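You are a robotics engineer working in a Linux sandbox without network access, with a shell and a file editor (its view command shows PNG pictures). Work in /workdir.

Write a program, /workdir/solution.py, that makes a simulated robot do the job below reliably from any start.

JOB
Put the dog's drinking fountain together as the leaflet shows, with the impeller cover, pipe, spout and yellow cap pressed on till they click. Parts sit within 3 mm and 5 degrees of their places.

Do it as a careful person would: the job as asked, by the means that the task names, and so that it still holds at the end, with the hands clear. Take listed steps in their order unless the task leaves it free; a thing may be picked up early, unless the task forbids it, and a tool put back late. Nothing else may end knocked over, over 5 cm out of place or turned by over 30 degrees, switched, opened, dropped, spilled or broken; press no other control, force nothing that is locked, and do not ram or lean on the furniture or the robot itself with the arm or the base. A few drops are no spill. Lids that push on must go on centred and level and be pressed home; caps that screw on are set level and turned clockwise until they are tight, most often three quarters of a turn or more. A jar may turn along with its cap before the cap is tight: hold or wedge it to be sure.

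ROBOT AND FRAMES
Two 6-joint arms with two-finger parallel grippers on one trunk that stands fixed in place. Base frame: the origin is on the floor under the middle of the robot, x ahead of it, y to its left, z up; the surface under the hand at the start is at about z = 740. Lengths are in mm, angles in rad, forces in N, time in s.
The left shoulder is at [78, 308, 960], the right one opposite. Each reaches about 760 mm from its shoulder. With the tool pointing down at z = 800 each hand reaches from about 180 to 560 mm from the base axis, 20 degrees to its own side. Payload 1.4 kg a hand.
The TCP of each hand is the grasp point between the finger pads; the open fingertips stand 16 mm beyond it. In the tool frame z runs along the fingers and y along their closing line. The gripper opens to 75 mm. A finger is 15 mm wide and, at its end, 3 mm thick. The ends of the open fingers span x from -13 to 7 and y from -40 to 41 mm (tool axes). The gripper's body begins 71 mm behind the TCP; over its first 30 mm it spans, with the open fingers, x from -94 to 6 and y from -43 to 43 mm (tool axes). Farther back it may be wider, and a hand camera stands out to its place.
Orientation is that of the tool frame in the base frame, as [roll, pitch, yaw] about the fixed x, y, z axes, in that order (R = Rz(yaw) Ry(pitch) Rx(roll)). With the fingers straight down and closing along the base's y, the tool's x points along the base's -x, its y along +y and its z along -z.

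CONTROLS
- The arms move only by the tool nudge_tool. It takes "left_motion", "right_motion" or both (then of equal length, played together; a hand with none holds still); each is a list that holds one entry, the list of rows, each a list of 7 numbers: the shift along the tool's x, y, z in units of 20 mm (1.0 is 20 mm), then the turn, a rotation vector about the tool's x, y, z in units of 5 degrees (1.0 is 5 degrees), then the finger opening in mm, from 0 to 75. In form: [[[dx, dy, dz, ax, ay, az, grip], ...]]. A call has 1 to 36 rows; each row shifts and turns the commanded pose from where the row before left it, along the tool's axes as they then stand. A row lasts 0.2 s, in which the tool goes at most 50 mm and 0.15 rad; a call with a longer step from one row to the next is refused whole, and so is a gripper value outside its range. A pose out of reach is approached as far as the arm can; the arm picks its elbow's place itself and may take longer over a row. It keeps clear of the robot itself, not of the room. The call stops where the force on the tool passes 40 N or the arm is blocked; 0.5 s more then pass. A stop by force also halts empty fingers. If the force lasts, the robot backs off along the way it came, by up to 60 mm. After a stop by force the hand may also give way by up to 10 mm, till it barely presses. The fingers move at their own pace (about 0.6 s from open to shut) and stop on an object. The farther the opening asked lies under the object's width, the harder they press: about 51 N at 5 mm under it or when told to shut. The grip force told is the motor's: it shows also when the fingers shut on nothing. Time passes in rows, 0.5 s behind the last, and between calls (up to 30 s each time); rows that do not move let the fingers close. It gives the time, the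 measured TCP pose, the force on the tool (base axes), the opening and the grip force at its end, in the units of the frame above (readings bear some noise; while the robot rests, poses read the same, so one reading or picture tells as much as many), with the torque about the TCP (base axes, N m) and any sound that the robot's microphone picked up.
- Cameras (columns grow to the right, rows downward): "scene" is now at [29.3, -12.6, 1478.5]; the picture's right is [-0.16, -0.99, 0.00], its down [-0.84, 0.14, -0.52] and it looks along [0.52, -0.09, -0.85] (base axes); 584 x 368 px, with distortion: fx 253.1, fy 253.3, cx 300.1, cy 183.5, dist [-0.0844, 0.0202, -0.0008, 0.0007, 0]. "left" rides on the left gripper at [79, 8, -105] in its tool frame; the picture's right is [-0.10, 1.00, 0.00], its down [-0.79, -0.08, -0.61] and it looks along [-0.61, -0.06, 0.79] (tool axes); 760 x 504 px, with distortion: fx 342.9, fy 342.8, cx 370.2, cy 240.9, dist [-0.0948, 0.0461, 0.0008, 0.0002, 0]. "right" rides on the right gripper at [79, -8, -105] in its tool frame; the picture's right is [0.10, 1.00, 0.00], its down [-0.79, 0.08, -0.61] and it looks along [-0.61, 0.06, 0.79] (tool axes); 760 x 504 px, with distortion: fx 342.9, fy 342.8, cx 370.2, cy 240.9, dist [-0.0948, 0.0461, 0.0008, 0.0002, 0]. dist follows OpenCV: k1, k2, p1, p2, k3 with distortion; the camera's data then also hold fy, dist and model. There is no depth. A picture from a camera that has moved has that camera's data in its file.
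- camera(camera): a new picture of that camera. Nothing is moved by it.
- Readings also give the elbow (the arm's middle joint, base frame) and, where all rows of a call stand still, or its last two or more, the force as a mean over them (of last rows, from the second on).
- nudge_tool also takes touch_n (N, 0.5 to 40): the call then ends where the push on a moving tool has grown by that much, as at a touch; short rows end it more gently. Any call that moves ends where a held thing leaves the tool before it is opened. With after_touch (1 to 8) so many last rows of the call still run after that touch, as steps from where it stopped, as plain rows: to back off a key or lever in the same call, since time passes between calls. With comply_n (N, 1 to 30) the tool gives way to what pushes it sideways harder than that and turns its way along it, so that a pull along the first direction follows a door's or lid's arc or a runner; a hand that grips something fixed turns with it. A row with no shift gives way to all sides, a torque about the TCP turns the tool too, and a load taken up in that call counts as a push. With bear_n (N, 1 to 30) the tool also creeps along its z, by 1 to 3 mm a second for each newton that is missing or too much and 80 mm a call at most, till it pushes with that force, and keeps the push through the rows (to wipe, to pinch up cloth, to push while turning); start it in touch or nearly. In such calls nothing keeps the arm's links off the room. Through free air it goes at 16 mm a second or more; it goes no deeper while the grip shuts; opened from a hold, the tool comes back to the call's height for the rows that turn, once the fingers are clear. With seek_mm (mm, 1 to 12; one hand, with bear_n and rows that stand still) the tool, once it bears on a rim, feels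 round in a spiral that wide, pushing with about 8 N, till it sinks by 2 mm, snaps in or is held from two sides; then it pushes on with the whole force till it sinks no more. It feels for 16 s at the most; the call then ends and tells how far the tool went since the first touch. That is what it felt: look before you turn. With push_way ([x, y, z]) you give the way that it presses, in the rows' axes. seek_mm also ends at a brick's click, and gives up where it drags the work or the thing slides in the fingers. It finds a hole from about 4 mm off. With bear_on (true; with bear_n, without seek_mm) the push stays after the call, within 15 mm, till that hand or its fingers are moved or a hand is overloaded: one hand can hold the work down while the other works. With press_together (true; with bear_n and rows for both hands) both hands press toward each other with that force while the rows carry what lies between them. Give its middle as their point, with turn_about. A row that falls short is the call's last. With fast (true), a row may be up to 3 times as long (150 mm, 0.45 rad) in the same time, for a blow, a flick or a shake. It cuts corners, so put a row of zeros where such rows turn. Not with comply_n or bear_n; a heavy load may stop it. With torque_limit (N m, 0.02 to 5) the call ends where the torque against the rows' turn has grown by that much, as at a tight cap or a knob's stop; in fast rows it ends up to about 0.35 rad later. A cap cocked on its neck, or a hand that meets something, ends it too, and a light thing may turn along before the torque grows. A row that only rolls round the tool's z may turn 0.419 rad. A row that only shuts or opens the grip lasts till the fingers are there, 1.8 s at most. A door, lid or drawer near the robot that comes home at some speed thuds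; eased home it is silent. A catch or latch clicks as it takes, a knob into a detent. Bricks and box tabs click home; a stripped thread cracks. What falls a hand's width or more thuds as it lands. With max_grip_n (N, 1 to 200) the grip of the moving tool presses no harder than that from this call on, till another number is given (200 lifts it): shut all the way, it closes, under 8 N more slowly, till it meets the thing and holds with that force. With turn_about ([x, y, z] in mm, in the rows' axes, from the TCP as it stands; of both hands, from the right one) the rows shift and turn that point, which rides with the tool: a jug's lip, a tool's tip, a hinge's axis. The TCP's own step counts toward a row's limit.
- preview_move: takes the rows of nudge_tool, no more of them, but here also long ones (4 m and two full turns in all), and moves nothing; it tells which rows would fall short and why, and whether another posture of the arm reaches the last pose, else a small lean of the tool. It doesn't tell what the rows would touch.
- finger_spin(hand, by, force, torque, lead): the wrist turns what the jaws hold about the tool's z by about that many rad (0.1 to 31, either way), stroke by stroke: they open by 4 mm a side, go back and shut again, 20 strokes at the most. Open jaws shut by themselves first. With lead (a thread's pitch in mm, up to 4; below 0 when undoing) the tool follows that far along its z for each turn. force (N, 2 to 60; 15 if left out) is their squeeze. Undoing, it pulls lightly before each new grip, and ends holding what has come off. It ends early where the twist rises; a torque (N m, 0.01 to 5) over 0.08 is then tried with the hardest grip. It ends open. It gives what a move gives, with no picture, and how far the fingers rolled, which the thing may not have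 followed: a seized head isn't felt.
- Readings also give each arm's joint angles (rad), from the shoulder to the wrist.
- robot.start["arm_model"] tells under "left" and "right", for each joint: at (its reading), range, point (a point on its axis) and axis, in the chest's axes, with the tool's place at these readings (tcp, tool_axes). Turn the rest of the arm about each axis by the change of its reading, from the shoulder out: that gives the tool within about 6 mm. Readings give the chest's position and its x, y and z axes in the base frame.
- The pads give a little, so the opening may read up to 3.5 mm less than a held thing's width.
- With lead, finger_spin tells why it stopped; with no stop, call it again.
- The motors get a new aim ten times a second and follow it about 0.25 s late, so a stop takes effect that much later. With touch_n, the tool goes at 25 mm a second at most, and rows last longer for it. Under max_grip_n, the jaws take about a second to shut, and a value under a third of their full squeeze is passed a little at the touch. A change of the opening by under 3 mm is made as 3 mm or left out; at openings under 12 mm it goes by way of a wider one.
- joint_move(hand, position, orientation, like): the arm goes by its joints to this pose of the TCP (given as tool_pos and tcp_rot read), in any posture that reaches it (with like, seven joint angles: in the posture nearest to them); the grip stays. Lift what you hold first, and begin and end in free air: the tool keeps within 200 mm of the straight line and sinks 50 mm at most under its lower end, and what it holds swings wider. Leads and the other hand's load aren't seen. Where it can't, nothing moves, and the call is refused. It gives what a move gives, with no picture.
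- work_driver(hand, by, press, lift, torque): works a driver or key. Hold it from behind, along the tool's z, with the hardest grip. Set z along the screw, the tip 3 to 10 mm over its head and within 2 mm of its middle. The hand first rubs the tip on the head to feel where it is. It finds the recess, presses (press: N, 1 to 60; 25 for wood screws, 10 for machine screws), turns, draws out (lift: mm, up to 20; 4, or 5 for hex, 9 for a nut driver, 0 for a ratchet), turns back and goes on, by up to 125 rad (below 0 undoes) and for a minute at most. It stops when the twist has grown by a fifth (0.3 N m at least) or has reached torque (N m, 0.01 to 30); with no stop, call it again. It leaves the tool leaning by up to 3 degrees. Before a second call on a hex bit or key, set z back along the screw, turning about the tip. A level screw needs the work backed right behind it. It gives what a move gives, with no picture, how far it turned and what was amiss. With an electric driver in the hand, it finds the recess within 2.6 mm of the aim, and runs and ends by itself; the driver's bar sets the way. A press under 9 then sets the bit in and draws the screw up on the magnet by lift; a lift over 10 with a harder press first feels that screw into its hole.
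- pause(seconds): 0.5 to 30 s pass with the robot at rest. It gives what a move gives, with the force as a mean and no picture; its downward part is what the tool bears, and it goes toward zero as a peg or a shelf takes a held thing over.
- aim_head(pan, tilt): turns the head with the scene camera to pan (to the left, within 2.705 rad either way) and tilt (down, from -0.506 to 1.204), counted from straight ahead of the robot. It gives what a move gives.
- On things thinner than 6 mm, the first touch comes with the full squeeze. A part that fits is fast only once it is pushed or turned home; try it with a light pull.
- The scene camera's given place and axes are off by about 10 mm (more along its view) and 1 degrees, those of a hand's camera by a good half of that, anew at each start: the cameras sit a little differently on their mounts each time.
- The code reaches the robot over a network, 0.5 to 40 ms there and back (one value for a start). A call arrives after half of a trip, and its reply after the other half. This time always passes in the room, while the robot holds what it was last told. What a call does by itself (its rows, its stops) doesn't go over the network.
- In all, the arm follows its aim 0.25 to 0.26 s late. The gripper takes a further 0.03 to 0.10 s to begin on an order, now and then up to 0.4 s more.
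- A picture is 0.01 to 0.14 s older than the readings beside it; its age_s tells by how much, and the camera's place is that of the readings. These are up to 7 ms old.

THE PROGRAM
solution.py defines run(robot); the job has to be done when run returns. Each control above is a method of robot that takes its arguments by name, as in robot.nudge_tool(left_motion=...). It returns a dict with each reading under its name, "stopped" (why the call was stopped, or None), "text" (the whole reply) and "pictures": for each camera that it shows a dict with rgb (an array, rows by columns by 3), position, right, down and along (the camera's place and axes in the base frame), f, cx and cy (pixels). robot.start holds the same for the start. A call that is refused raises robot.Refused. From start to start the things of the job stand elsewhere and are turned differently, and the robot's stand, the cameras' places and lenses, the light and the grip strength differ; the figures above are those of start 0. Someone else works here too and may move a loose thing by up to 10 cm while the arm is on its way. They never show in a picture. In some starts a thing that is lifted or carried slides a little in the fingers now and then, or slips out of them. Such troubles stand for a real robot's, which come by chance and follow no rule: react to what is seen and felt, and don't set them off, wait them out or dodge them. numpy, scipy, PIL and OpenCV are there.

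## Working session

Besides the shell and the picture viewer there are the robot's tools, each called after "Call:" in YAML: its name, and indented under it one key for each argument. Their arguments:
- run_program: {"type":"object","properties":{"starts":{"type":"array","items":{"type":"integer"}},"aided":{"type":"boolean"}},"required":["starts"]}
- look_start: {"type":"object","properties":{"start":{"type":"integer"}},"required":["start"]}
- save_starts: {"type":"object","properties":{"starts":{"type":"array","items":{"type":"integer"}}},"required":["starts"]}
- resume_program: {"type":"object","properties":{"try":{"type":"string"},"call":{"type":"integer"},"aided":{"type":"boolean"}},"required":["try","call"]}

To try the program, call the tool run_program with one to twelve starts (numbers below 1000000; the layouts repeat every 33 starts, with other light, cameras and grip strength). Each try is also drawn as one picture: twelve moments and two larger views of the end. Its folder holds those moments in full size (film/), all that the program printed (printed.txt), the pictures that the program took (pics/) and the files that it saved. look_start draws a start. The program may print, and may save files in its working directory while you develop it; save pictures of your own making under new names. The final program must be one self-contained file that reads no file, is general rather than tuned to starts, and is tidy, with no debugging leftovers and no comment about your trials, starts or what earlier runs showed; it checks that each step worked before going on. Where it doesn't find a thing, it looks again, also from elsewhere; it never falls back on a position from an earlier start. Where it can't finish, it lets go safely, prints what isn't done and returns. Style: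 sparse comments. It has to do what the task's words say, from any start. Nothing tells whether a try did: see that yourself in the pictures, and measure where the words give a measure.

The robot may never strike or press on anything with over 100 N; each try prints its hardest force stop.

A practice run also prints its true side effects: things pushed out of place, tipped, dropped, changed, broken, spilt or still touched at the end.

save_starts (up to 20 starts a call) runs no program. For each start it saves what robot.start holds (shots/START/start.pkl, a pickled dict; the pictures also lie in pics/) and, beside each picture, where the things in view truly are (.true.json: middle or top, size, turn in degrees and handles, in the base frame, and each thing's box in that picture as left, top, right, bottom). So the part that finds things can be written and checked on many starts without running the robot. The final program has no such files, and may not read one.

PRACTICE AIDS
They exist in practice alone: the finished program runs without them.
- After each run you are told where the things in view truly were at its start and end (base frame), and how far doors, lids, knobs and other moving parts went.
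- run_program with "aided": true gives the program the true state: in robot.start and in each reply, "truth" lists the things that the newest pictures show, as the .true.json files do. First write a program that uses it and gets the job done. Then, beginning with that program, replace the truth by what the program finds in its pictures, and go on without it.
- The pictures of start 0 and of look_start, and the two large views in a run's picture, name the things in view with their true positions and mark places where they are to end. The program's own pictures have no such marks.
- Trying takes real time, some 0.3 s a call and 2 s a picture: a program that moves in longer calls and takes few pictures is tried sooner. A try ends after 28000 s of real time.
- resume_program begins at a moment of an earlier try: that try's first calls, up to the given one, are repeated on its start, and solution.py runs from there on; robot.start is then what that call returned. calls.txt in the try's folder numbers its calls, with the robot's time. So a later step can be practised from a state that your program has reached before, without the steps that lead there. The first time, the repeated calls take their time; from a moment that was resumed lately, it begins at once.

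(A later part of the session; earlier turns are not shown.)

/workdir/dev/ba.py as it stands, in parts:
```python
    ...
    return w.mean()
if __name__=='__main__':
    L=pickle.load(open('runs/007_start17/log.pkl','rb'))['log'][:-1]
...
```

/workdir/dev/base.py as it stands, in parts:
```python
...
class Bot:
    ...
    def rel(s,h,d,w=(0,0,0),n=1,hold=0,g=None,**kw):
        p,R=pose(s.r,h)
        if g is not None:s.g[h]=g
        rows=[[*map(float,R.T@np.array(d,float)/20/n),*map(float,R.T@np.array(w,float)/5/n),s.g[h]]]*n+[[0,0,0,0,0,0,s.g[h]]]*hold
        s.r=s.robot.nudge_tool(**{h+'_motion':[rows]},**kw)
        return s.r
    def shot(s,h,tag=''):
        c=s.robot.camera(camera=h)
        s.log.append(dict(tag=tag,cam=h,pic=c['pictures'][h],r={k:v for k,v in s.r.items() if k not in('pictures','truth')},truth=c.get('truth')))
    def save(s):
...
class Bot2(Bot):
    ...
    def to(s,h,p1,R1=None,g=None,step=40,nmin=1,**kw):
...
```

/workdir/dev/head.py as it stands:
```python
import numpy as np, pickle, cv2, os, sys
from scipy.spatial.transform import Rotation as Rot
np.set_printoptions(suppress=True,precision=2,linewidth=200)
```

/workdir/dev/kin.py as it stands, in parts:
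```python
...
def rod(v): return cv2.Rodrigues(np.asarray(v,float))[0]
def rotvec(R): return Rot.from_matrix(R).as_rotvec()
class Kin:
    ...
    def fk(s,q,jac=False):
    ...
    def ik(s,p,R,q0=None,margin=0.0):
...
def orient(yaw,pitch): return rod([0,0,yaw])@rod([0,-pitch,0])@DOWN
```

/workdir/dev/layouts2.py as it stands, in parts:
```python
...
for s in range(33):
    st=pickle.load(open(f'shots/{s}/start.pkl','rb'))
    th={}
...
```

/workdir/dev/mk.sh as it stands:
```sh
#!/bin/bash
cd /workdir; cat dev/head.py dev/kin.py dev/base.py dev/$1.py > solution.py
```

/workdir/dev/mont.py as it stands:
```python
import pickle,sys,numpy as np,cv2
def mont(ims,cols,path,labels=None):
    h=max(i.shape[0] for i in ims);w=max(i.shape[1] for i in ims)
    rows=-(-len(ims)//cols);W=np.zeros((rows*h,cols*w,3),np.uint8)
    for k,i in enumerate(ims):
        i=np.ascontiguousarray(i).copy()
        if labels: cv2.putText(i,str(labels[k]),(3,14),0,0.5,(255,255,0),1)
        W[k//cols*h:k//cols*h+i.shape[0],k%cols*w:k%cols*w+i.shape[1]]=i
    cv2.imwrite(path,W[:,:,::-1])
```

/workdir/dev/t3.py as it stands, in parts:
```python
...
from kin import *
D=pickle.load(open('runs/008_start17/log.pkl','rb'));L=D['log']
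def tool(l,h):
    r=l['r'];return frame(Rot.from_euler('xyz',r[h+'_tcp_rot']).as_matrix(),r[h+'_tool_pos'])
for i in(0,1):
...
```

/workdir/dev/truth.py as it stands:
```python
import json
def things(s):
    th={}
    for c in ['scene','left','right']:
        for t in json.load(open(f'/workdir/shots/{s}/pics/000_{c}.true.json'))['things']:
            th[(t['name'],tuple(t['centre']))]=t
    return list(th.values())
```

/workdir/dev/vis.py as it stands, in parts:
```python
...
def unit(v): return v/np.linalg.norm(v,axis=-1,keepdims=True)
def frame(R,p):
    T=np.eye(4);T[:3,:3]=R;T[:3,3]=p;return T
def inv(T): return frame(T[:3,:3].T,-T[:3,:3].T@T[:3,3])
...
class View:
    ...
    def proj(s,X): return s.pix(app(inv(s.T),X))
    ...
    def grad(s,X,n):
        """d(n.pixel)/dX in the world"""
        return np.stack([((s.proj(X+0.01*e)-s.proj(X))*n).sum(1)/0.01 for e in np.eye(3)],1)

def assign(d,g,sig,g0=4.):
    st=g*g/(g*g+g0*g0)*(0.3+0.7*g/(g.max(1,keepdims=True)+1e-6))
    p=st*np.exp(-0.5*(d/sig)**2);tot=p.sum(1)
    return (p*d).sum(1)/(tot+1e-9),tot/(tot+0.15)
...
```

View /workdir/out/a.png

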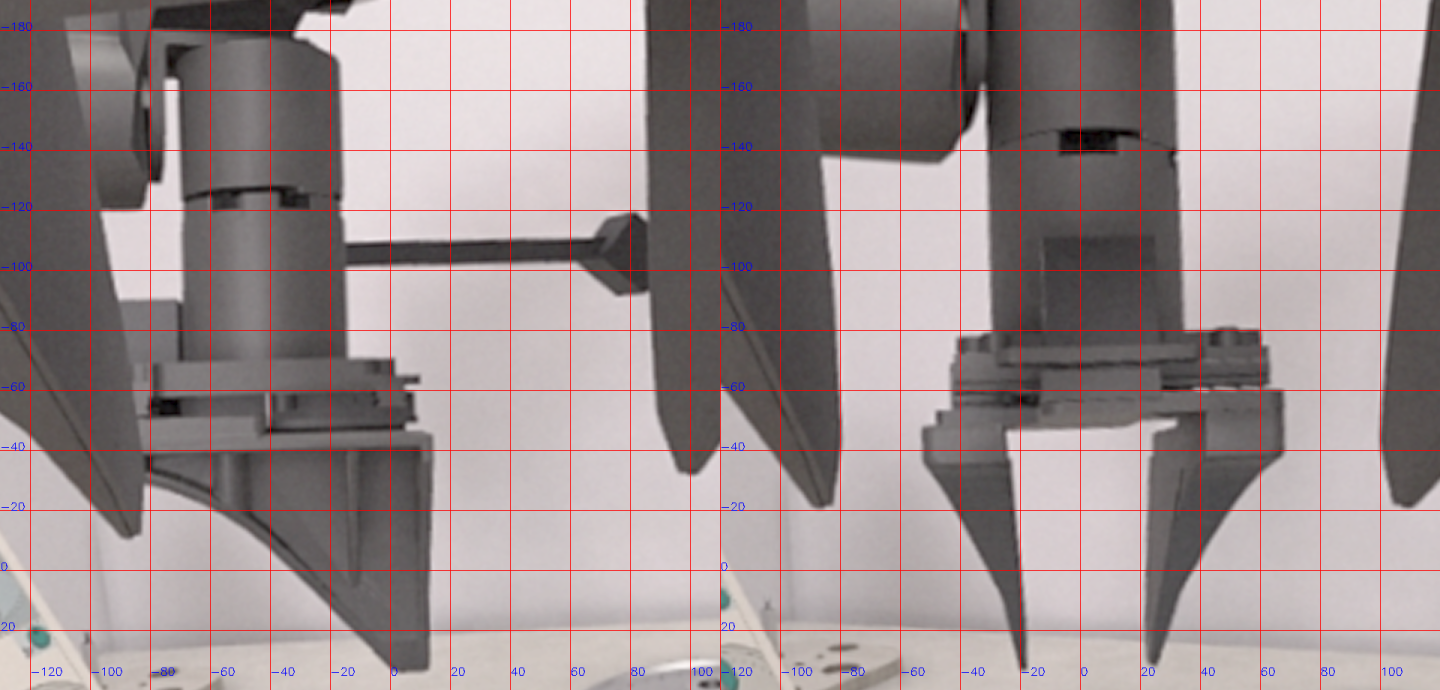

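```bash
cd /workdir; cat > dev/t4.py <<'E'
from ba import *
from kin import *
from scipy.optimize import least_squares
D=pickle.load(open('runs/008_start17/log.pkl','rb'));L=D['log']
def tool(r,h): return frame(Rot.from_euler('xyz',r[h+'_tcp_rot']).as_matrix(),r[h+'_tool_pos'])
Ms={h:[] for h in('left','right')}
for s in range(33):
    st=pickle.load(open(f'shots/{s}/start.pkl','rb'))
    for h in Ms:
        v=View(st['pictures'][h]);M=inv(tool(st,h))@v.T;Ms[h].append(np.r_[M[:3,3],np.degrees(rotvec(M[:3,:3]))])
    if s<4:print(v.f,v.c,v.k)
for h in Ms:print(h,np.mean(Ms[h],0),np.std(Ms[h],0))
for h,sg in(('right',1),('left',-1)):
    m=np.mean(Ms[h],0);M=frame(rod(np.radians(m[3:])),m[:3])
    al=np.radians(np.arange(25,66,0.1));ss=np.arange(-1.1,1.1,0.001)
    def edges(Rc):
        out=[]
        for l in L[:10]:
            if l['cam']!=h:continue
            v=View(l['pic']);A,S=np.meshgrid(al,ss,indexing='ij');Y=np.stack([-np.sin(A),S,np.cos(A)],-1)@(Rc@M[:3,:3])
            im=cv2.remap(v.im[...,1],v.pix(Y*100).astype(np.float32),None,cv2.INTER_LINEAR,borderValue=255)
            out.append((l['r'][h+'_width'],im))
        return out
    def tips(Rc):
        T=[]
        for w,im in edges(Rc):
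            m=im<(105 if h=='right' else 95);c=np.searchsorted(ss,0.06*sg)
            n,lab=cv2.connectedComponents(m.astype(np.uint8));m=lab==np.bincount(lab[lab>0]).argmax()
            for side,mm in((-1,m&(ss<0.06*sg)),(1,m&(ss>0.06*sg))):
                i=np.flatnonzero(mm.any(1))[0];T.append((side*w/2,al[i],ss[mm[i+3]].mean()))
        return np.array(T)
    T=tips(np.eye(3));k=np.polyfit(T[:,2],T[:,1],1);a=T[:,1].mean()
    Rc=rod(np.array([-np.sin(a),0,np.cos(a)])*k[0]*-1);T2=tips(Rc)
    if T2[:,1].std()>T[:,1].std():Rc=Rc.T;T2=tips(Rc)
    print(h,np.degrees(k[0]),np.degrees(T2[:,1]))
    R=edges(Rc);rows=[]
    for i in range(len(al)):
        if al[i]<T2[:,1].max()+0.004 or i%15:continue
        e=[]
        for w,im in R[:4]:
            g=np.gradient(cv2.GaussianBlur(im[i][None],(0,0),2)[0]);m=im[i]<(140 if h=='right' else 110)
            x=np.flatnonzero(m[1:]!=m[:-1])
            if len(x)==4:e.append([w/2,*[ss[j-8+np.argmax(abs(g[j-8:j+8]))] for j in x]])
        if len(e)<4:continue
        e=np.array(e);o=[]
        for j in range(1,5):
            k=np.polyfit(e[:,0]*(1 if j>2 else -1),e[:,j],1);rho=1/k[0];o+=[M[:3,3]+rho*np.array([-np.sin(al[i]),k[1],np.cos(al[i])])]
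        print(round(np.degrees(al[i]),1),*[x.round(1) for x in o])
E
python3 dev/t4.py
```

```text
[342.9 342.8] [370.2 240.9] [-0.09  0.05  0.    0.    0.  ]
[342.9 342.8] [370.2 240.9] [-0.09  0.05  0.    0.    0.  ]
[342.9 342.8] [370.2 240.9] [-0.09  0.05  0.    0.    0.  ]
[342.9 342.8] [370.2 240.9] [-0.09  0.05  0.    0.    0.  ]
left [  79.31    7.57 -104.31  -28.44  -31.36   91.78] [0.57 0.56 0.2  0.07 0.07 0.06]
right [  79.14   -7.75 -105.84  -30.6   -27.72   81.12] [0.31 0.42 0.2  0.06 0.07 0.06]Traceback (most recent call last):
  File "/workdir/dev/t4.py", line 32, in <module>
    T=tips(np.eye(3));k=np.polyfit(T[:,2],T[:,1],1);a=T[:,1].mean()
  File "/workdir/dev/t4.py", line 30, in tips
    i=np.flatnonzero(mm.any(1))[0];T.append((side*w/2,al[i],ss[mm[i+3]].mean()))
      ~~~~~~~~~~~~~~~~~~~~~~~~~^^^
IndexError: index 0 is out of bounds for axis 0 with size 0
```

```bash
cd /workdir; sed -i 's/m=lab==np.bincount(lab\[lab>0\]).argmax()/m=np.isin(lab,lab[-30][lab[-30]>0])/' dev/t4.py; python3 dev/t4.py | tail -n +7
```

```text
right 0.18915057192332277 [31.2 31.1 31.2 31.1 31.2 31.2 31.2 31.2 31.2 31.1]
53.5 [  8.  -26.  -53.2] [-33.8  -3.6 -22.3] [-33.   -1.  -22.9] [ 10.   20.2 -54.7]
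56.5 [  6.8 -27.3 -58. ] [-38.3  -3.8 -28.1] [-37.2  -0.8 -28.9] [  9.5  22.3 -59.8]
58.0 [  6.6 -27.5 -60.5] [-41.4  -4.1 -30.5] [-40.   -0.5 -31.4] [  9.8  22.1 -62.5]
59.5 [  7.  -27.3 -63.3] [-44.   -4.3 -33.3] [-41.9  -0.5 -34.5] [ 10.   21.9 -65.1]
left 5.6517175680709076e-05 [29.2 29.2 29.3 29.3 29.2 29.2 29.3 29.3 29.3 29.3]
32.5 [12.9 -7.  -0.1] [ 3.8 -1.8 14.2] [ 3.3 -1.9 15.1] [12.4  3.5  0.8]
35.5 [ 12.8  -8.9 -11. ] [-1.8 -1.7  9.4] [-2.7 -1.8 10.7] [ 12.4   5.5 -10.5]
37.0 [ 13.3 -10.3 -16.7] [-4.6 -1.9  7.1] [-5.1 -1.9  7.7] [ 12.6   7.  -15.8]
38.5 [ 13.  -12.3 -21. ] [-7.2 -1.9  4.4] [-7.6 -1.9  5. ] [ 12.4   9.  -20.1]
40.0 [ 12.7 -14.3 -24.9] [-9.8 -2.   1.9] [-10.3  -1.8   2.5] [ 12.2  10.9 -24.3]
41.5 [ 13.1 -15.7 -29.5] [-12.6  -2.2  -0.4] [-12.5  -1.8  -0.5] [ 12.5  12.6 -28.8]
43.0 [ 13.  -17.3 -33.2] [-14.7  -2.2  -3.5] [-15.1  -1.6  -3. ] [ 12.1  14.4 -32.2]
44.5 [ 12.9 -18.8 -36.7] [-16.9  -2.3  -6.4] [-17.4  -1.5  -5.9] [ 12.   15.9 -35.8]
46.0 [ 13.3 -20.  -40.5] [-19.8  -2.6  -8.6] [-19.8  -1.3  -8.6] [ 12.2  17.3 -39.5]
47.5 [ 13.3 -21.2 -43.8] [-22.3  -2.7 -11.2] [-22.9  -1.1 -10.7] [ 12.   18.7 -42.6]
49.0 [ 13.  -22.7 -46.7] [-24.7  -2.9 -13.9] [-24.6  -1.  -14. ] [ 12.   20.1 -45.8]
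50.5 [ 12.6 -24.2 -49.4] [-26.9  -3.  -16.8] [-26.9  -0.8 -16.8] [ 11.9  21.2 -48.7]
52.0 [ 12.8 -25.3 -52.3] [-29.1  -3.1 -19.6] [-30.2  -0.6 -18.8] [ 11.2  22.2 -51.1]
53.5 [ 12.7 -26.3 -55. ] [-31.6  -3.3 -22.3] [-32.   -0.5 -21.9] [ 10.3  23.  -53.3]
55.0 [ 12.7 -26.4 -57.6] [-33.7  -3.3 -25.2] [-34.2  -0.4 -24.8] [ 10.4  23.  -56. ]
56.5 [ 12.6 -26.4 -60.2] [-36.5  -3.6 -27.6] [-37.   -0.2 -27.3] [ 10.   23.3 -58.4]
58.0 [ 12.3 -26.4 -62.4] [-39.2  -3.8 -30.2] [-39.7   0.1 -29.9] [ 10.   23.3 -61. ]
```

```bash
cd /workdir; cat > dev/t5.py <<'E'
from ba import *
def tool(r,h): return frame(Rot.from_euler('xyz',r[h+'_tcp_rot']).as_matrix(),r[h+'_tool_pos'])
OUT=np.array([(7,2.5,14),(7,5.2,0),(7,7.6,-13),(7,12.6,-24.6),(7,18.6,-40),(7,23.8,-52)])
INN=np.array([(-2,0,14.6),(-15.5,0.1,2.2),(-25.3,.65,-8.6),(-35.1,1.3,-19),(-45,1.9,-30)])
TIP=np.array([(7,0.3,16),(7,1.8,16)])
def samples(P,n=6):
    f=(np.arange(n)+.5)/n
    X=np.vstack([a+f[:,None]*(b-a) for a,b in zip(P,P[1:])]);t=np.repeat(np.diff(P,axis=0),n,0)
    return X,t
def pts(w):
    Xs=[];ts=[];sg=[];ids=[]
    for s in(1,-1):
        for k,(P,pol) in enumerate(((OUT,1),(INN,-1),(TIP,-1))):
            X,t=samples((P+[0,w/2,0])*[1,s,1],6 if k<2 else 3);Xs.append(X);ts.append(t);ids+=[k]*len(X)
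    return np.vstack(Xs),np.vstack(ts),np.array(ids)
def mount(VW,M0):
    M=M0.copy();v=VW[0][0];X,t,ids=pts(VW[0][1]);v.T=M
    u=v.proj(X);tt=unit(v.proj(X+.01*t)-u);n=np.c_[tt[:,1],-tt[:,0]]
    im=cv2.GaussianBlur(v.im,(0,0),2).mean(2);gx=cv2.Sobel(im,-1,1,0)/8;gy=cv2.Sobel(im,-1,0,1)/8
    best=(-1,0)
    for d in np.mgrid[-12:12.1:1,-12:12.1:1,-12:12.1:2].reshape(3,-1).T@M0[:3,:3].T:
        i=np.rint(v.proj(X-d)).astype(int);g=abs(gx[i[:,1],i[:,0]]*n[:,0]+gy[i[:,1],i[:,0]]*n[:,1]);s=(g/(g+5)).sum()
        if s>best[0]:best=(s,d)
    M[:3,3]+=best[1]
    for sig in(3,2,1.5,1,.8,.8):
        H=np.diag([1/25]*3+[1e4]*3);b=-H@np.r_[M[:3,3]-M0[:3,3],rotvec(M[:3,:3]@M0[:3,:3].T)];res=[]
        for v,w in VW:
            v.T=M;X,t,ids=pts(w);u=v.proj(X);tt=unit(v.proj(X+.01*t)-u);n=np.c_[tt[:,1],-tt[:,0]]
            d,q=assign(*v.edges(u,n,int(2.5*sig+1)),sig,10);G=-v.grad(X,n);Jm=np.c_[G,np.cross(X-M[:3,3],G)]
            H=H+Jm.T@(Jm*q[:,None]);b=b+Jm.T@(q*d);res.append((d,q))
        x=np.linalg.solve(H,b);M=frame(rod(x[3:])@M[:3,:3],M[:3,3]+x[:3])
    return M,res
if __name__=='__main__':
  for h in('left','right'):
    A=[];R=[]
    for s in range(33):
        st=pickle.load(open(f'shots/{s}/start.pkl','rb'));v=View(st['pictures'][h]);M0=inv(tool(st,h))@v.T
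        M,res=mount([(v,st[h+'_width'])],M0);d,q=res[0];R.append(d)
        A.append(np.r_[M[:3,3]-M0[:3,3],np.degrees(rotvec(M[:3,:3]@M0[:3,:3].T)),q.mean(),np.sqrt(np.average(d*d,weights=q)),v.f[0]])
    A=np.array(A);print(h,A[:5],A[17],'mean',A.mean(0),'std',A.std(0),'min',A.min(0),'max',A.max(0),sep='\n');print(np.median(R,0).round(1))
    L=pickle.load(open('runs/008_start17/log.pkl','rb'))['log']
    M,res=mount([(View(l['pic']),l['r'][h+'_width']) for l in L[:10] if l['cam']==h],M0)
    print(np.r_[M[:3,3]-M0[:3,3],np.degrees(rotvec(M[:3,:3]@M0[:3,:3].T))])
E
python3 dev/t5.py
```

```text
left
[[  5.94  -3.68  -0.25   0.12   0.5    0.44   0.82   0.35 342.9 ]
 [ -3.27  -3.76   9.6    0.55   0.21  -0.01   0.82   0.37 342.9 ]
 [  6.85  -0.1   -3.93   0.02   0.59  -0.12   0.82   0.32 342.9 ]
 [ -3.51   1.92   4.06  -0.2    0.75  -0.13   0.81   0.38 342.9 ]
 [ -3.32   3.05   2.2    0.29   0.27  -0.67   0.82   0.39 342.9 ]]
[ -5.9    1.3    0.11  -0.3   -0.17  -0.33   0.82   0.41 342.9 ]
mean
[ -0.91   0.73  -0.19  -0.01   0.39  -0.17   0.82   0.39 342.9 ]
std
[5.34 3.09 5.2  0.37 0.3  0.31 0.01 0.05 0.  ]
min
[-12.51  -4.94  -9.19  -1.01  -0.21  -0.76   0.79   0.28 342.9 ]
max
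[  8.8    7.43   9.6    0.61   1.1    0.44   0.85   0.48 342.9 ]
[ 0.5  0.5  0.4  0.3  0.3  0.1  0.1  0.  -0.1 -0.1 -0.   0.   0.1  0.  -0.1 -0.1 -0.2 -0.3 -0.3 -0.2 -0.   0.1  0.2  0.4  0.5  0.4  0.3  0.1 -0.4 -1.7 -0.7 -0.6 -0.6 -0.4 -0.3 -0.2 -0.2 -0.2 -0.2
 -0.1 -0.1 -0.  -0.   0.   0.1  0.   0.1  0.1  0.1  0.1  0.1  0.1  0.2  0.2 -1.1 -1.2 -1.1 -0.6 -0.6 -0.6 -0.5 -0.4 -0.3 -0.2 -0.2 -0.1 -0.1 -0.1 -0.2 -0.2 -0.1 -0.   0.1  0.1  0.2  0.2  0.1 -0.
 -0.  -0.2 -0.2 -0.3 -0.2 -0.   0.1  0.2  0.3  0.8  0.8  0.6  0.5  0.3  0.2  0.1  0.1  0.1  0.1  0.1  0.   0.   0.  -0.  -0.  -0.  -0.  -0.  -0.  -0.1 -0.1 -0.1 -0.1  1.3  1.3  1.2]
[-6.25  1.33 -0.44 -0.32  0.17 -0.33]
right
[[ -7.68  -5.     1.68   0.02  -0.04   0.4    0.81   0.38 342.9 ]
 [  2.33   5.25  -2.74  -0.02   0.8   -0.04   0.82   0.42 342.9 ]
 [  5.25   0.33  -5.05  -0.15   0.89  -0.06   0.84   0.4  342.9 ]
 [ -1.69  -8.85   7.91   0.25   0.03   0.09   0.83   0.43 342.9 ]
 [  0.36   1.98  -3.32  -0.46   0.9    0.36   0.83   0.4  342.9 ]]
[ -2.45   3.16   1.74   0.2    0.59   0.1    0.82   0.3  342.9 ]
mean
[  0.17  -0.22  -0.65  -0.     0.45   0.1    0.82   0.39 342.9 ]
std
[4.09 3.48 4.79 0.36 0.37 0.24 0.01 0.04 0.  ]
min
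[ -7.68  -8.85 -11.69  -0.78  -0.37  -0.5    0.81   0.29 342.9 ]
max
[  9.46   5.25   7.91   0.93   0.98   0.62   0.84   0.45 342.9 ]
[ 0.6  0.6  0.4  0.3  0.3  0.2  0.1  0.1  0.   0.  -0.1  0.1  0.3  0.1  0.  -0.1 -0.2 -0.2 -0.3 -0.1 -0.   0.1  0.2  0.3  0.3  0.1  0.1  0.  -0.1 -0.2 -0.5 -0.7 -0.5 -0.4 -0.3 -0.1 -0.1 -0.2 -0.1
 -0.1 -0.1 -0.1 -0.1 -0.  -0.1 -0.   0.  -0.   0.1  0.1  0.1  0.1  0.1  0.1 -1.4 -1.5 -1.4 -0.7 -0.6 -0.5 -0.4 -0.4 -0.2 -0.2 -0.2 -0.1  0.   0.1 -0.1 -0.3 -0.1 -0.   0.   0.1  0.2  0.2  0.1 -0.
 -0.1 -0.3 -0.4 -0.4 -0.3 -0.2 -0.   0.6  1.6  0.8  0.8  0.7  0.6  0.4  0.3  0.3  0.3  0.2  0.2  0.1  0.1  0.1 -0.  -0.  -0.  -0.  -0.1 -0.1 -0.1 -0.2 -0.2 -0.2 -0.3  1.4  1.1  1. ]
[-2.69  3.42  2.33  0.28  0.91  0.3 ]
```

```bash
cd /workdir
cat > dev/t6.py <<'E'
from ba2 import *
from kin import Kin,J
from t5 import mount,tool
D=pickle.load(open('runs/007_start17/log.pkl','rb'));L=D['log'];st=D['start'];P=pickle.load(open('out/poses17.pkl','rb'))
for h in('left','right'):
    k=Kin(st,h);v=View(st['pictures'][h]);M0=inv(tool(st,h))@v.T;M,_=mount([(v,75)],M0)
    for i,(l,T) in enumerate(zip(L,P)):
        if l['cam']!=h or i%2 and h=='left':continue
        q=np.array(l['r'][h+'_joint angles'])[J];p,R,Jm=k.fk(q,True);Tt=T@inv(M);Tr=View(l['pic']).T0@inv(M0)
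        e=np.r_[Tt[:3,3]-Tr[:3,3],rotvec(Tt[:3,:3]@Tr[:3,:3].T)]
        print(i,q.round(1),'e',e[:3].round(1),np.degrees(e[3:]).round(1),'dq',np.degrees(np.linalg.solve(Jm,e)).round(1))
E
python3 dev/t6.py
```

```text
0 [0.8 0.7 1.3 0.9 1.6 0. ] e [-7.4 -2.7 -1.3] [-1.4 -3.4  0.2] dq [ 1.5 -4.2  7.5 -6.6  1.8  1.3]
2 [0.8 1.1 0.9 1.1 1.6 0. ] e [-7.2  0.3 -2.4] [-1.  -2.3  0.1] dq [ 0.9 -4.9  9.8 -7.2  1.1  0.9]
4 [ 0.8  0.7  1.3  0.9  1.5 -0.5] e [-4.6 -1.2 -0.6] [-1.1 -2.5 -0. ] dq [ 0.9 -3.   5.3 -4.8  1.2  0.7]
6 [0.6 0.4 2.2 0.6 1.6 0. ] e [-1.2 -5.2 -1.8] [-1.  -2.7 -0.7] dq [ 1.5 -1.7  2.4 -3.5  0.8  0.8]
8 [0.4 0.6 1.9 1.  1.4 0.7] e [-0.1 -3.3 -4.6] [-1.4 -3.4 -0.9] dq [ 0.8 -2.3  3.3 -4.7  0.2 -0.1]
10 [0.2 0.6 1.9 0.8 1.6 0. ] e [-2.  -1.7 -0.8] [-1.2 -3.  -1.7] dq [ 0.4 -3.   4.2 -4.4 -0.4 -1.3]
12 [0.  0.7 1.7 1.1 1.5 0.7] e [ 1.8 -0.1 -2.2] [-1.2 -2.9 -0.7] dq [-0.3 -1.8  2.6 -3.6 -0.8 -1.3]
14 [-0.2  0.7  1.6  0.8  1.6  0. ] e [ 0.4  2.9 -2.3] [ 0.4 -2.5 -0.9] dq [-0.3 -1.8  3.4 -4.1 -0.1 -1.3]
16 [-0.4  0.9  1.4  1.1  1.4  0.7] e [ 1.8  3.2 -4.1] [ 1.  -2.9 -1.2] dq [-0.2 -1.6  2.9 -4.1  0.2 -1.4]
18 [-0.2  0.3  2.4  0.5  1.6  0. ] e [ 0.4  1.8 -0.7] [ 0.3 -2.6 -0.4] dq [-0.5 -2.   2.4 -3.  -0.3 -0.9]
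20 [-0.4  0.6  2.   1.   1.4  0.7] e [ 0.1  2.9 -6. ] [ 1.3 -3.  -0.8] dq [-0.3 -1.7  2.5 -4.1  0.4 -0.9]
22 [0.5 0.6 1.8 0.7 1.6 0. ] e [ 0.2 -3.  -1.5] [-1.7 -3.5 -0.3] dq [ 0.5 -2.7  4.3 -5.4  0.2  0.2]
24 [0.3 0.7 1.6 1.  1.4 0.7] e [ 1.6 -1.9 -5.3] [-0.8 -3.5 -0.7] dq [ 0.5 -2.   3.6 -5.1  0.4 -0.2]
26 [0.2 0.7 1.6 0.9 1.6 0. ] e [-3.1 -2.3  1. ] [-1.2 -2.7 -2.6] dq [ 0.4 -3.3  5.  -4.6 -0.7 -2.2]
28 [0.  0.9 1.3 1.2 1.4 0.7] e [ 4.8 -2.4 -2.6] [ 1.1  0.6 -1.1] dq [ 0.8  2.1 -3.3  1.9  1.1  0. ]
30 [0.3 0.8 1.1 1.1 1.6 0. ] e [ 0.3 -2.1 -1.4] [-0.6 -2.8 -0.5] dq [ 0.4 -3.   5.5 -5.3  0.3 -0.2]
32 [0.7 0.4 1.6 0.8 1.6 0. ] e [-0.1  1.5 -1.7] [ 0.1 -1.7  2.4] dq [ 0.6 -1.   1.9 -2.3  0.5 -2. ]
33 [0.7 0.7 1.4 1.  1.6 0. ] e [ 0.2  2.5 -2.2] [ 0.3 -1.6  2.7] dq [ 0.7 -0.9  1.9 -2.5  0.5 -2.1]
34 [0.7 0.8 1.4 0.9 1.6 0. ] e [-1.9 -2.8  0. ] [ 0.1 -0.7  2.1] dq [ 0.2 -1.3  2.2 -1.5  0.3 -1.9]
35 [ 0.7  0.5  1.7  0.8  1.5 -0.5] e [ 1.6  1.6 -2.5] [ 0.2 -1.8  2.3] dq [ 0.5 -0.7  1.7 -2.4  0.6 -1.9]
36 [0.7 0.5 1.7 0.8 1.7 0.5] e [-1.3  1.9 -2.6] [-0.2 -1.5  2.8] dq [ 0.8 -0.7  1.7 -2.2  0.7 -2.1]
37 [0.3 0.  2.2 0.7 1.6 0. ] e [ 0.   1.1 -0.8] [-0.4 -1.6  2.3] dq [ 0.8 -1.1  1.4 -1.7  0.5 -1.7]
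38 [0.3 0.5 2.  0.7 1.6 0. ] e [ 0.8  2.2 -1.5] [-0.3 -1.5  2.6] dq [ 1.  -0.6  1.2 -1.9  0.8 -1.5]
39 [ 0.3  0.1  2.6 -0.2  1.6 -0. ] e [-0.5  0.7  1.2] [-1.2 -1.9  2.1] dq [ 0.9 -0.8  1.4 -2.1  0.8 -2. ]
40 [ 0.5  0.6  1.8  0.9  1.8 -0.7] e [ 2.7  3.5 -3.8] [ 0.9 -1.2  2.1] dq [ 0.6 -0.6  1.4 -2.6  0.1 -1.5]
41 [-0.4 -0.   2.2  0.7  1.6  0. ] e [-0.8 -1.3 -0.7] [-0.8 -1.3  2.6] dq [-0.1 -1.4  1.6 -1.7 -0.4 -2.7]
42 [-0.4  0.4  2.1  0.6  1.6 -0. ] e [ 0.4 -0.7 -1.7] [-0.2 -1.5  2.7] dq [ 0.1 -0.9  1.6 -2.2 -0.4 -2.6]
43 [-0.4  0.   2.7 -0.2  1.6 -0. ] e [-1.5 -0.3  0.9] [-1.7 -1.1  2.4] dq [ 0.  -1.1  1.8 -2.4 -0.4 -2.6]
44 [-0.2  0.6  1.9  0.9  1.8 -0.7] e [ 3.3  0.3 -2.2] [ 0.6 -0.8  2.1] dq [ 0.3 -0.3  0.6 -1.3 -0.3 -2. ]
45 [0.2 0.5 1.5 0.8 1.6 0. ] e [ 1.3 -0.2 -0.4] [-0.3 -1.3  2.5] dq [ 0.2 -0.8  1.4 -1.8 -0.  -2.4]
46 [0.2 0.9 1.2 1.  1.6 0. ] e [ 2.6 -0.2 -2.3] [ 0.1 -1.6  2.5] dq [ 0.2 -1.   2.1 -2.7  0.2 -2.3]
47 [0.2 0.5 2.  0.  1.6 0. ] e [-0.5 -0.4  1.4] [-1.1 -1.7  2.3] dq [ 0.2 -0.9  1.8 -2.3  0.1 -2.5]
48 [ 0.3  0.8  1.4  0.9  1.5 -0.8] e [ 1.9  2.4 -1.1] [-0.3 -1.6  2.4] dq [ 0.6 -0.8  1.7 -2.2  0.6 -1.8]
49 [0.  0.5 1.5 0.9 1.6 0. ] e [ 0.9  0.7 -0.9] [-0.7 -1.1  2.5] dq [ 0.4 -0.7  1.3 -1.7  0.2 -2.2]
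50 [0.  1.  1.2 1.  1.6 0. ] e [ 2.2  0.1 -1.8] [-0.1 -1.3  2.7] dq [ 0.3 -0.8  1.7 -2.2  0.1 -2.4]
51 [ 0.   0.5  2.1 -0.   1.6  0. ] e [-0.4 -0.6  1.3] [-1.8 -0.9  2. ] dq [ 0.4 -0.6  1.  -1.2  0.6 -2.4]
52 [ 0.1  0.8  1.4  0.8  1.5 -0.8] e [ 1.9  1.  -0. ] [ 0.2 -1.9  2.2] dq [ 0.2 -1.4  2.5 -2.8 -0.2 -2.1]
```

```bash
cd /workdir; cat > dev/e4.py <<'E'
def run(robot):
    b=Bot2(robot);h='right';rng=np.random.default_rng(0);k=b.kin[h];rec=[]
    def note(tag):
        rec.append((tag,b.cmd[h],{k:v for k,v in b.r.items() if k not in('pictures','truth')}))
    p=np.array([420,-60,880.]);R=orient(0.6,0.2)
    b.to(h,p,R);note('go')
    for i in range(70):
        s=rng.choice([0.5,1,2,4,10]);b.to(h,p+rng.normal(size=3)*s,rod(rng.normal(size=3)*s*0.003)@R,nmin=rng.choice([1,3]));note('r')
    for rep in range(3):
        b.to(h,p+[0,0,30],R,nmin=3);note('up')
        for i in range(8): b.to(h,p+[0,0,26-4*i],R,nmin=2);note('dn')
    b.to(h,[420,-300,880],orient(0,0.1),g=0)
    b.to(h,[420,-300,785]);note('pre')
    def show(t):
        r=b.r;print(t,r['time_s'],r[h+'_tool_pos'],np.degrees(r[h+'_tcp_rot']),r[h+'_ft_force'],r['stopped'],[ (k,v) for k,v in r.items() if not k.startswith(('left_','right','chest','head')) and k not in('text','pictures','truth','time_s','stopped')])
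    show('pre')
    b.rel(h,[0,0,-30],n=10,touch_n=5);show('touch5')
    b.rel(h,[0,0,0],n=3);show('still')
    for i in range(8):
        b.rel(h,[0,0,-3],n=1,hold=3);show('push')
    b.rel(h,[0,0,10],n=2,hold=3);show('up10')
    b.rel(h,[0,0,10],n=2,hold=3);show('up10')
    b.rel(h,[0,0,10],n=2,hold=3);show('up10')
    b.rel(h,[0,0,-30],n=10,touch_n=3);show('touch3')
    b.rel(h,[0,0,0],n=15,bear_n=10,push_way=[0,0,1]);show('bear10')
    b.rel(h,[0,0,0],n=3);show('still')
    b.rel(h,[0,0,0],n=15,bear_n=28);show('bear28')
    b.rel(h,[0,0,0],n=3);show('still')
    b.rel(h,[0,0,0],n=15,bear_n=28,comply_n=2);show('bear28 comply')
    b.rel(h,[0,0,0],n=3);show('still')
    b.rel(h,[0,0,10],n=2,hold=3);show('up10')
    b.rel(h,[0,0,-30],n=10,touch_n=25);show('touch25')
    b.rel(h,[0,0,0],n=3);show('still')
    b.rel(h,[0,0,30],n=2,hold=3);show('up30')
    pickle.dump((robot.start,rec),open('rec.pkl','wb'))
E
dev/mk.sh e4
```

```text
(no output)
```

Call:
run_program:
  starts: [17]

```text
start 17: the program ran to its end; ended at 140 s after 124 calls; force stops 1, the hardest at 40 N; side effects: none; picture: runs/009_start17/film.png
truly, at the start (base frame, mm): fountain basin middle [383.0, -41.0, 786.0], turned 176.0 degrees; pump motor middle [271.0, 144.0, 763.0], turned 146.0 degrees; pump impeller middle [351.0, 246.0, 763.0], turned -65.0 degrees; foam ring middle [339.0, -207.0, 761.0], turned 153.0 degrees; filter plate middle [426.0, 381.0, 761.0], turned -81.0 degrees; carbon filter middle [273.0, 347.0, 758.0], turned 15.0 degrees; carbon filter middle [351.0, 142.0, 758.0], turned -125.0 degrees; drinking dish middle [322.0, -402.0, 762.0], turned -31.0 degrees; impeller cover middle [434.0, 237.0, 764.0], turned 44.0 degrees; riser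 pipe middle [495.0, 146.0, 788.0], turned -82.0 degrees; dome spout middle [481.0, -205.0, 763.0], turned -165.0 degrees; spout cap middle [491.0, -280.0, 757.0], turned -124.0 degrees; drying board middle [380.0, 240.0, 744.0], turned -82.0 degrees; drying board middle [376.0, -321.0, 744.0], turned -87.0 degrees; leaflet middle [671.0, 24.0, 873.0], turned -90.0 degrees
truly, at the end (base frame, mm): fountain basin middle [383.0, -41.0, 786.0], turned 176.0 degrees; pump motor middle [271.0, 144.0, 763.0], turned 146.0 degrees; pump impeller middle [351.0, 246.0, 763.0], turned -65.0 degrees; foam ring middle [339.0, -207.0, 761.0], turned 153.0 degrees; filter plate middle [426.0, 381.0, 761.0], turned -81.0 degrees; carbon filter middle [273.0, 347.0, 758.0], turned 15.0 degrees; carbon filter middle [351.0, 142.0, 758.0], turned -125.0 degrees; drinking dish middle [322.0, -402.0, 762.0], turned -31.0 degrees; impeller cover middle [434.0, 237.0, 764.0], turned 44.0 degrees; riser pipe middle [495.0, 146.0, 788.0], turned -82.0 degrees; dome spout middle [481.0, -205.0, 763.0], turned -165.0 degrees; spout cap middle [491.0, -280.0, 757.0], turned -124.0 degrees; drying board middle [376.0, -321.0, 744.0], turned -87.0 degrees; drying board middle [380.0, 240.0, 744.0], turned -82.0 degrees; leaflet middle [671.0, 24.0, 873.0], turned -90.0 degrees
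1.2, -300.0, 764.1] [-179.91    6.02 -179.97] [1.1, -0.7, 5.9] None []
push 108.5 [421.2, -299.9, 764.0] [-179.91    6.02 -179.97] [-0.4, 0.9, 6.4] None []
push 109.8 [421.2, -300.0, 763.9] [-179.91    6.02 -179.97] [-0.8, -0.6, 9.5] None []
push 111.1 [421.2, -299.9, 763.7] [-179.91    6.02 -179.97] [-0.7, -0.6, 10.8] None []
push 112.4 [421.2, -300.1, 763.6] [-179.91    6.02 -179.97] [-2.0, -0.4, 11.9] None []
push 113.7 [421.3, -300.3, 763.4] [-179.91    6.02 -179.97] [-2.1, -0.1, 13.7] None []
up10 115.2 [421.4, -299.9, 764.2] [-179.91    6.02 -179.97] [-0.2, 0.3, 8.0] None []
up10 116.8 [421.4, -299.8, 764.6] [-179.91    6.02 -179.97] [2.6, 0.6, 2.9] None []
up10 118.3 [420.8, -300.1, 767.1] [-179.91    6.02 -179.97] [1.4, -0.7, 0.0] None []
touch3 119.5 [418.9, -300.8, 765.0] [-179.91    5.73  180.02] [0.0, -0.2, -0.5] stopped in row 4 (right hand): the force on the tool changed by as much as was asked; the commanded pose now lies on the row's line, as far along as the tool got [('stopped in row 4 (right hand)', "the force on the tool changed by as much as was asked; the commanded pose now lies on the row's line, as far along as the tool got")]
bear10 123.0 [419.3, -300.4, 763.7] [-179.91    5.73  180.02] [-4.6, -1.3, 9.5] None []
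still 124.2 [419.3, -300.4, 763.7] [-179.91    5.56 -180.02] [-3.7, 0.3, 10.5] None []
bear28 127.7 [419.9, -300.5, 762.5] [-179.91    4.18 -180.02] [-5.8, 0.1, 27.8] None []
still 128.8 [419.9, -300.5, 762.5] [-179.91    4.18 -180.02] [-6.4, -0.6, 26.6] None []
bear28 comply 132.3 [420.1, -300.8, 762.3] [-179.91    3.72  180.02] [-5.3, -0.4, 29.1] None []
still 133.4 [420.1, -300.8, 762.3] [-179.91    3.72  180.02] [-6.0, 0.5, 29.3] None []
up10 134.9 [420.2, -300.2, 762.9] [-179.91    3.72  180.02] [-3.6, 0.3, 23.3] None []
touch25 137.7 [410.7, -301.5, 768.1] [-179.91    0.69 -179.97] [0.5, -0.7, 1.1] stopped in row 10 (right hand): the force on the tool passed its limit at 40 N (the readings are from after the stop); the commanded pose is now the measured one [('stops so far', '1, the hardest at 40 N'), ('stopped in row 10 (right hand)', 'the force on the tool passed its limit at 40 N (the readings are from after the stop); the commanded pose is now the measured one')]
still 138.8 [420.2, -301.3, 766.2] [-179.91    2.98  179.97] [0.5, 0.9, 1.0] None [('stops so far', '1, the hardest at 40 N')]
up30 140.4 [417.8, -300.5, 784.3] [-179.91    2.29 -179.91] [-0.2, -0.2, 0.0] None [('stops so far', '1, the hardest at 40 N')]
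```

```bash
cd /workdir; cat > dev/t7.py <<'E'
import sys;sys.path.insert(0,'dev')
from kin import *
import pickle,glob
np.set_printoptions(suppress=True,precision=1,linewidth=200)
st,rec=pickle.load(open(sorted(glob.glob('runs/*/rec.pkl'))[-1],'rb'));k=Kin(st,'right')
QC=[];Q=[]
for tag,(p,R),r in rec[:-1]:
    q=np.array(r['right_joint angles'])[J];qc,e=k.ik(p,R,q);QC.append(qc);Q.append(q)
QC=np.array(QC)*1000;Q=np.array(Q)*1000
import matplotlib
E
sed -i '$d' dev/t7.py; cat >> dev/t7.py <<'E'
W=np.full((900,1500,3),255,np.uint8)
for j in range(6):
    y0=75+150*j;m=np.median(QC[:,j])
    for A,c in((QC,(0,0,255)),(Q,(255,0,0))):
        pts=np.c_[np.arange(len(A))*15+10,y0-np.clip(A[:,j]-m,-36,36)*2].astype(np.int32);cv2.polylines(W,[pts],False,c,1,cv2.LINE_AA)
        for p in pts:cv2.circle(W,tuple(map(int,p)),2,c,-1)
    e=(Q-QC)[1:,j];d=np.diff(Q[:,j])
    print(j,'up',e[d>2].mean().round(1),e[d>2].std().round(1),'down',e[d<-2].mean().round(1),e[d<-2].std().round(1))
cv2.imwrite('out/a.png',W)
for tag,(p,R),r in rec[71:90]:print(tag,np.array(r['right_tool_pos'])-p,end='; ')
E
python3 dev/t7.py
```

```text
0 up -0.5 2.3 down 2.9 1.9
1 up -5.6 4.2 down 6.2 4.3
2 up -1.7 6.7 down 5.6 5.8
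3 up -4.9 4.7 down 4.7 4.7
4 up -1.6 2.4 down 4.6 3.3
5 up -2.8 2.8 down 3.1 2.8
up [-0.5 -0.7 -5.2]; dn [ 0.  -0.9 -1.5]; dn [ 0.1 -0.8 -1.3]; dn [-0.4 -1.5 -1.1]; dn [-0.1 -0.1  1.5]; dn [0.9 0.5 2.8]; dn [-0.6  0.1  2.1]; dn [-0.6  1.1  2.7]; dn [-0.9  0.8  2.1]; up [-0.3  0.3 -6.1]; dn [ 0.4  0.3 -2.6]; dn [-0.6 -0.1 -3.1]; dn [-0.3  0.1 -1.8]; dn [-0.6 -0.4 -0.9]; dn [-1.3 -0.5 -1.9]; dn [-1.3  0.7  0.3]; dn [-0.9  1.1  0.8]; dn [-0.9  0.5  1.6]; up [-0.2 -0.2 -5.6]; 
```

```bash
cd /workdir; head -8 runs/009_start17/printed.txt | cut -c1-200; python3 -c "
import cv2
a=cv2.imread('out/a.png');cv2.imwrite('out/a.png',cv2.resize(a,None,fx=0.9,fy=0.9,interpolation=cv2.INTER_AREA))"
```

```text
pre 99.6 [421.7, -300.4, 786.9] [-179.97    6.02  179.91] [-0.4, 0.2, 2.0] None []
touch5 102.1 [421.2, -300.2, 764.5] [-179.91    5.9  -179.97] [-0.3, 0.8, 0.6] stopped in row 10 (right hand): the force on the tool changed by as much as was asked; the commanded pose now lies on the
still 103.2 [421.2, -300.2, 764.4] [-179.91    5.9  -179.97] [1.0, -0.7, 1.7] None []
push 104.5 [421.2, -300.1, 764.3] [-179.91    5.9  -179.97] [0.6, -0.4, 2.1] None []
push 105.8 [421.2, -300.0, 764.2] [-179.91    5.9  -179.97] [1.2, -0.2, 3.1] None []
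push 107.2 [421.2, -300.0, 764.1] [-179.91    6.02 -179.97] [1.1, -0.7, 5.9] None []
push 108.5 [421.2, -299.9, 764.0] [-179.91    6.02 -179.97] [-0.4, 0.9, 6.4] None []
push 109.8 [421.2, -300.0, 763.9] [-179.91    6.02 -179.97] [-0.8, -0.6, 9.5] None []
```

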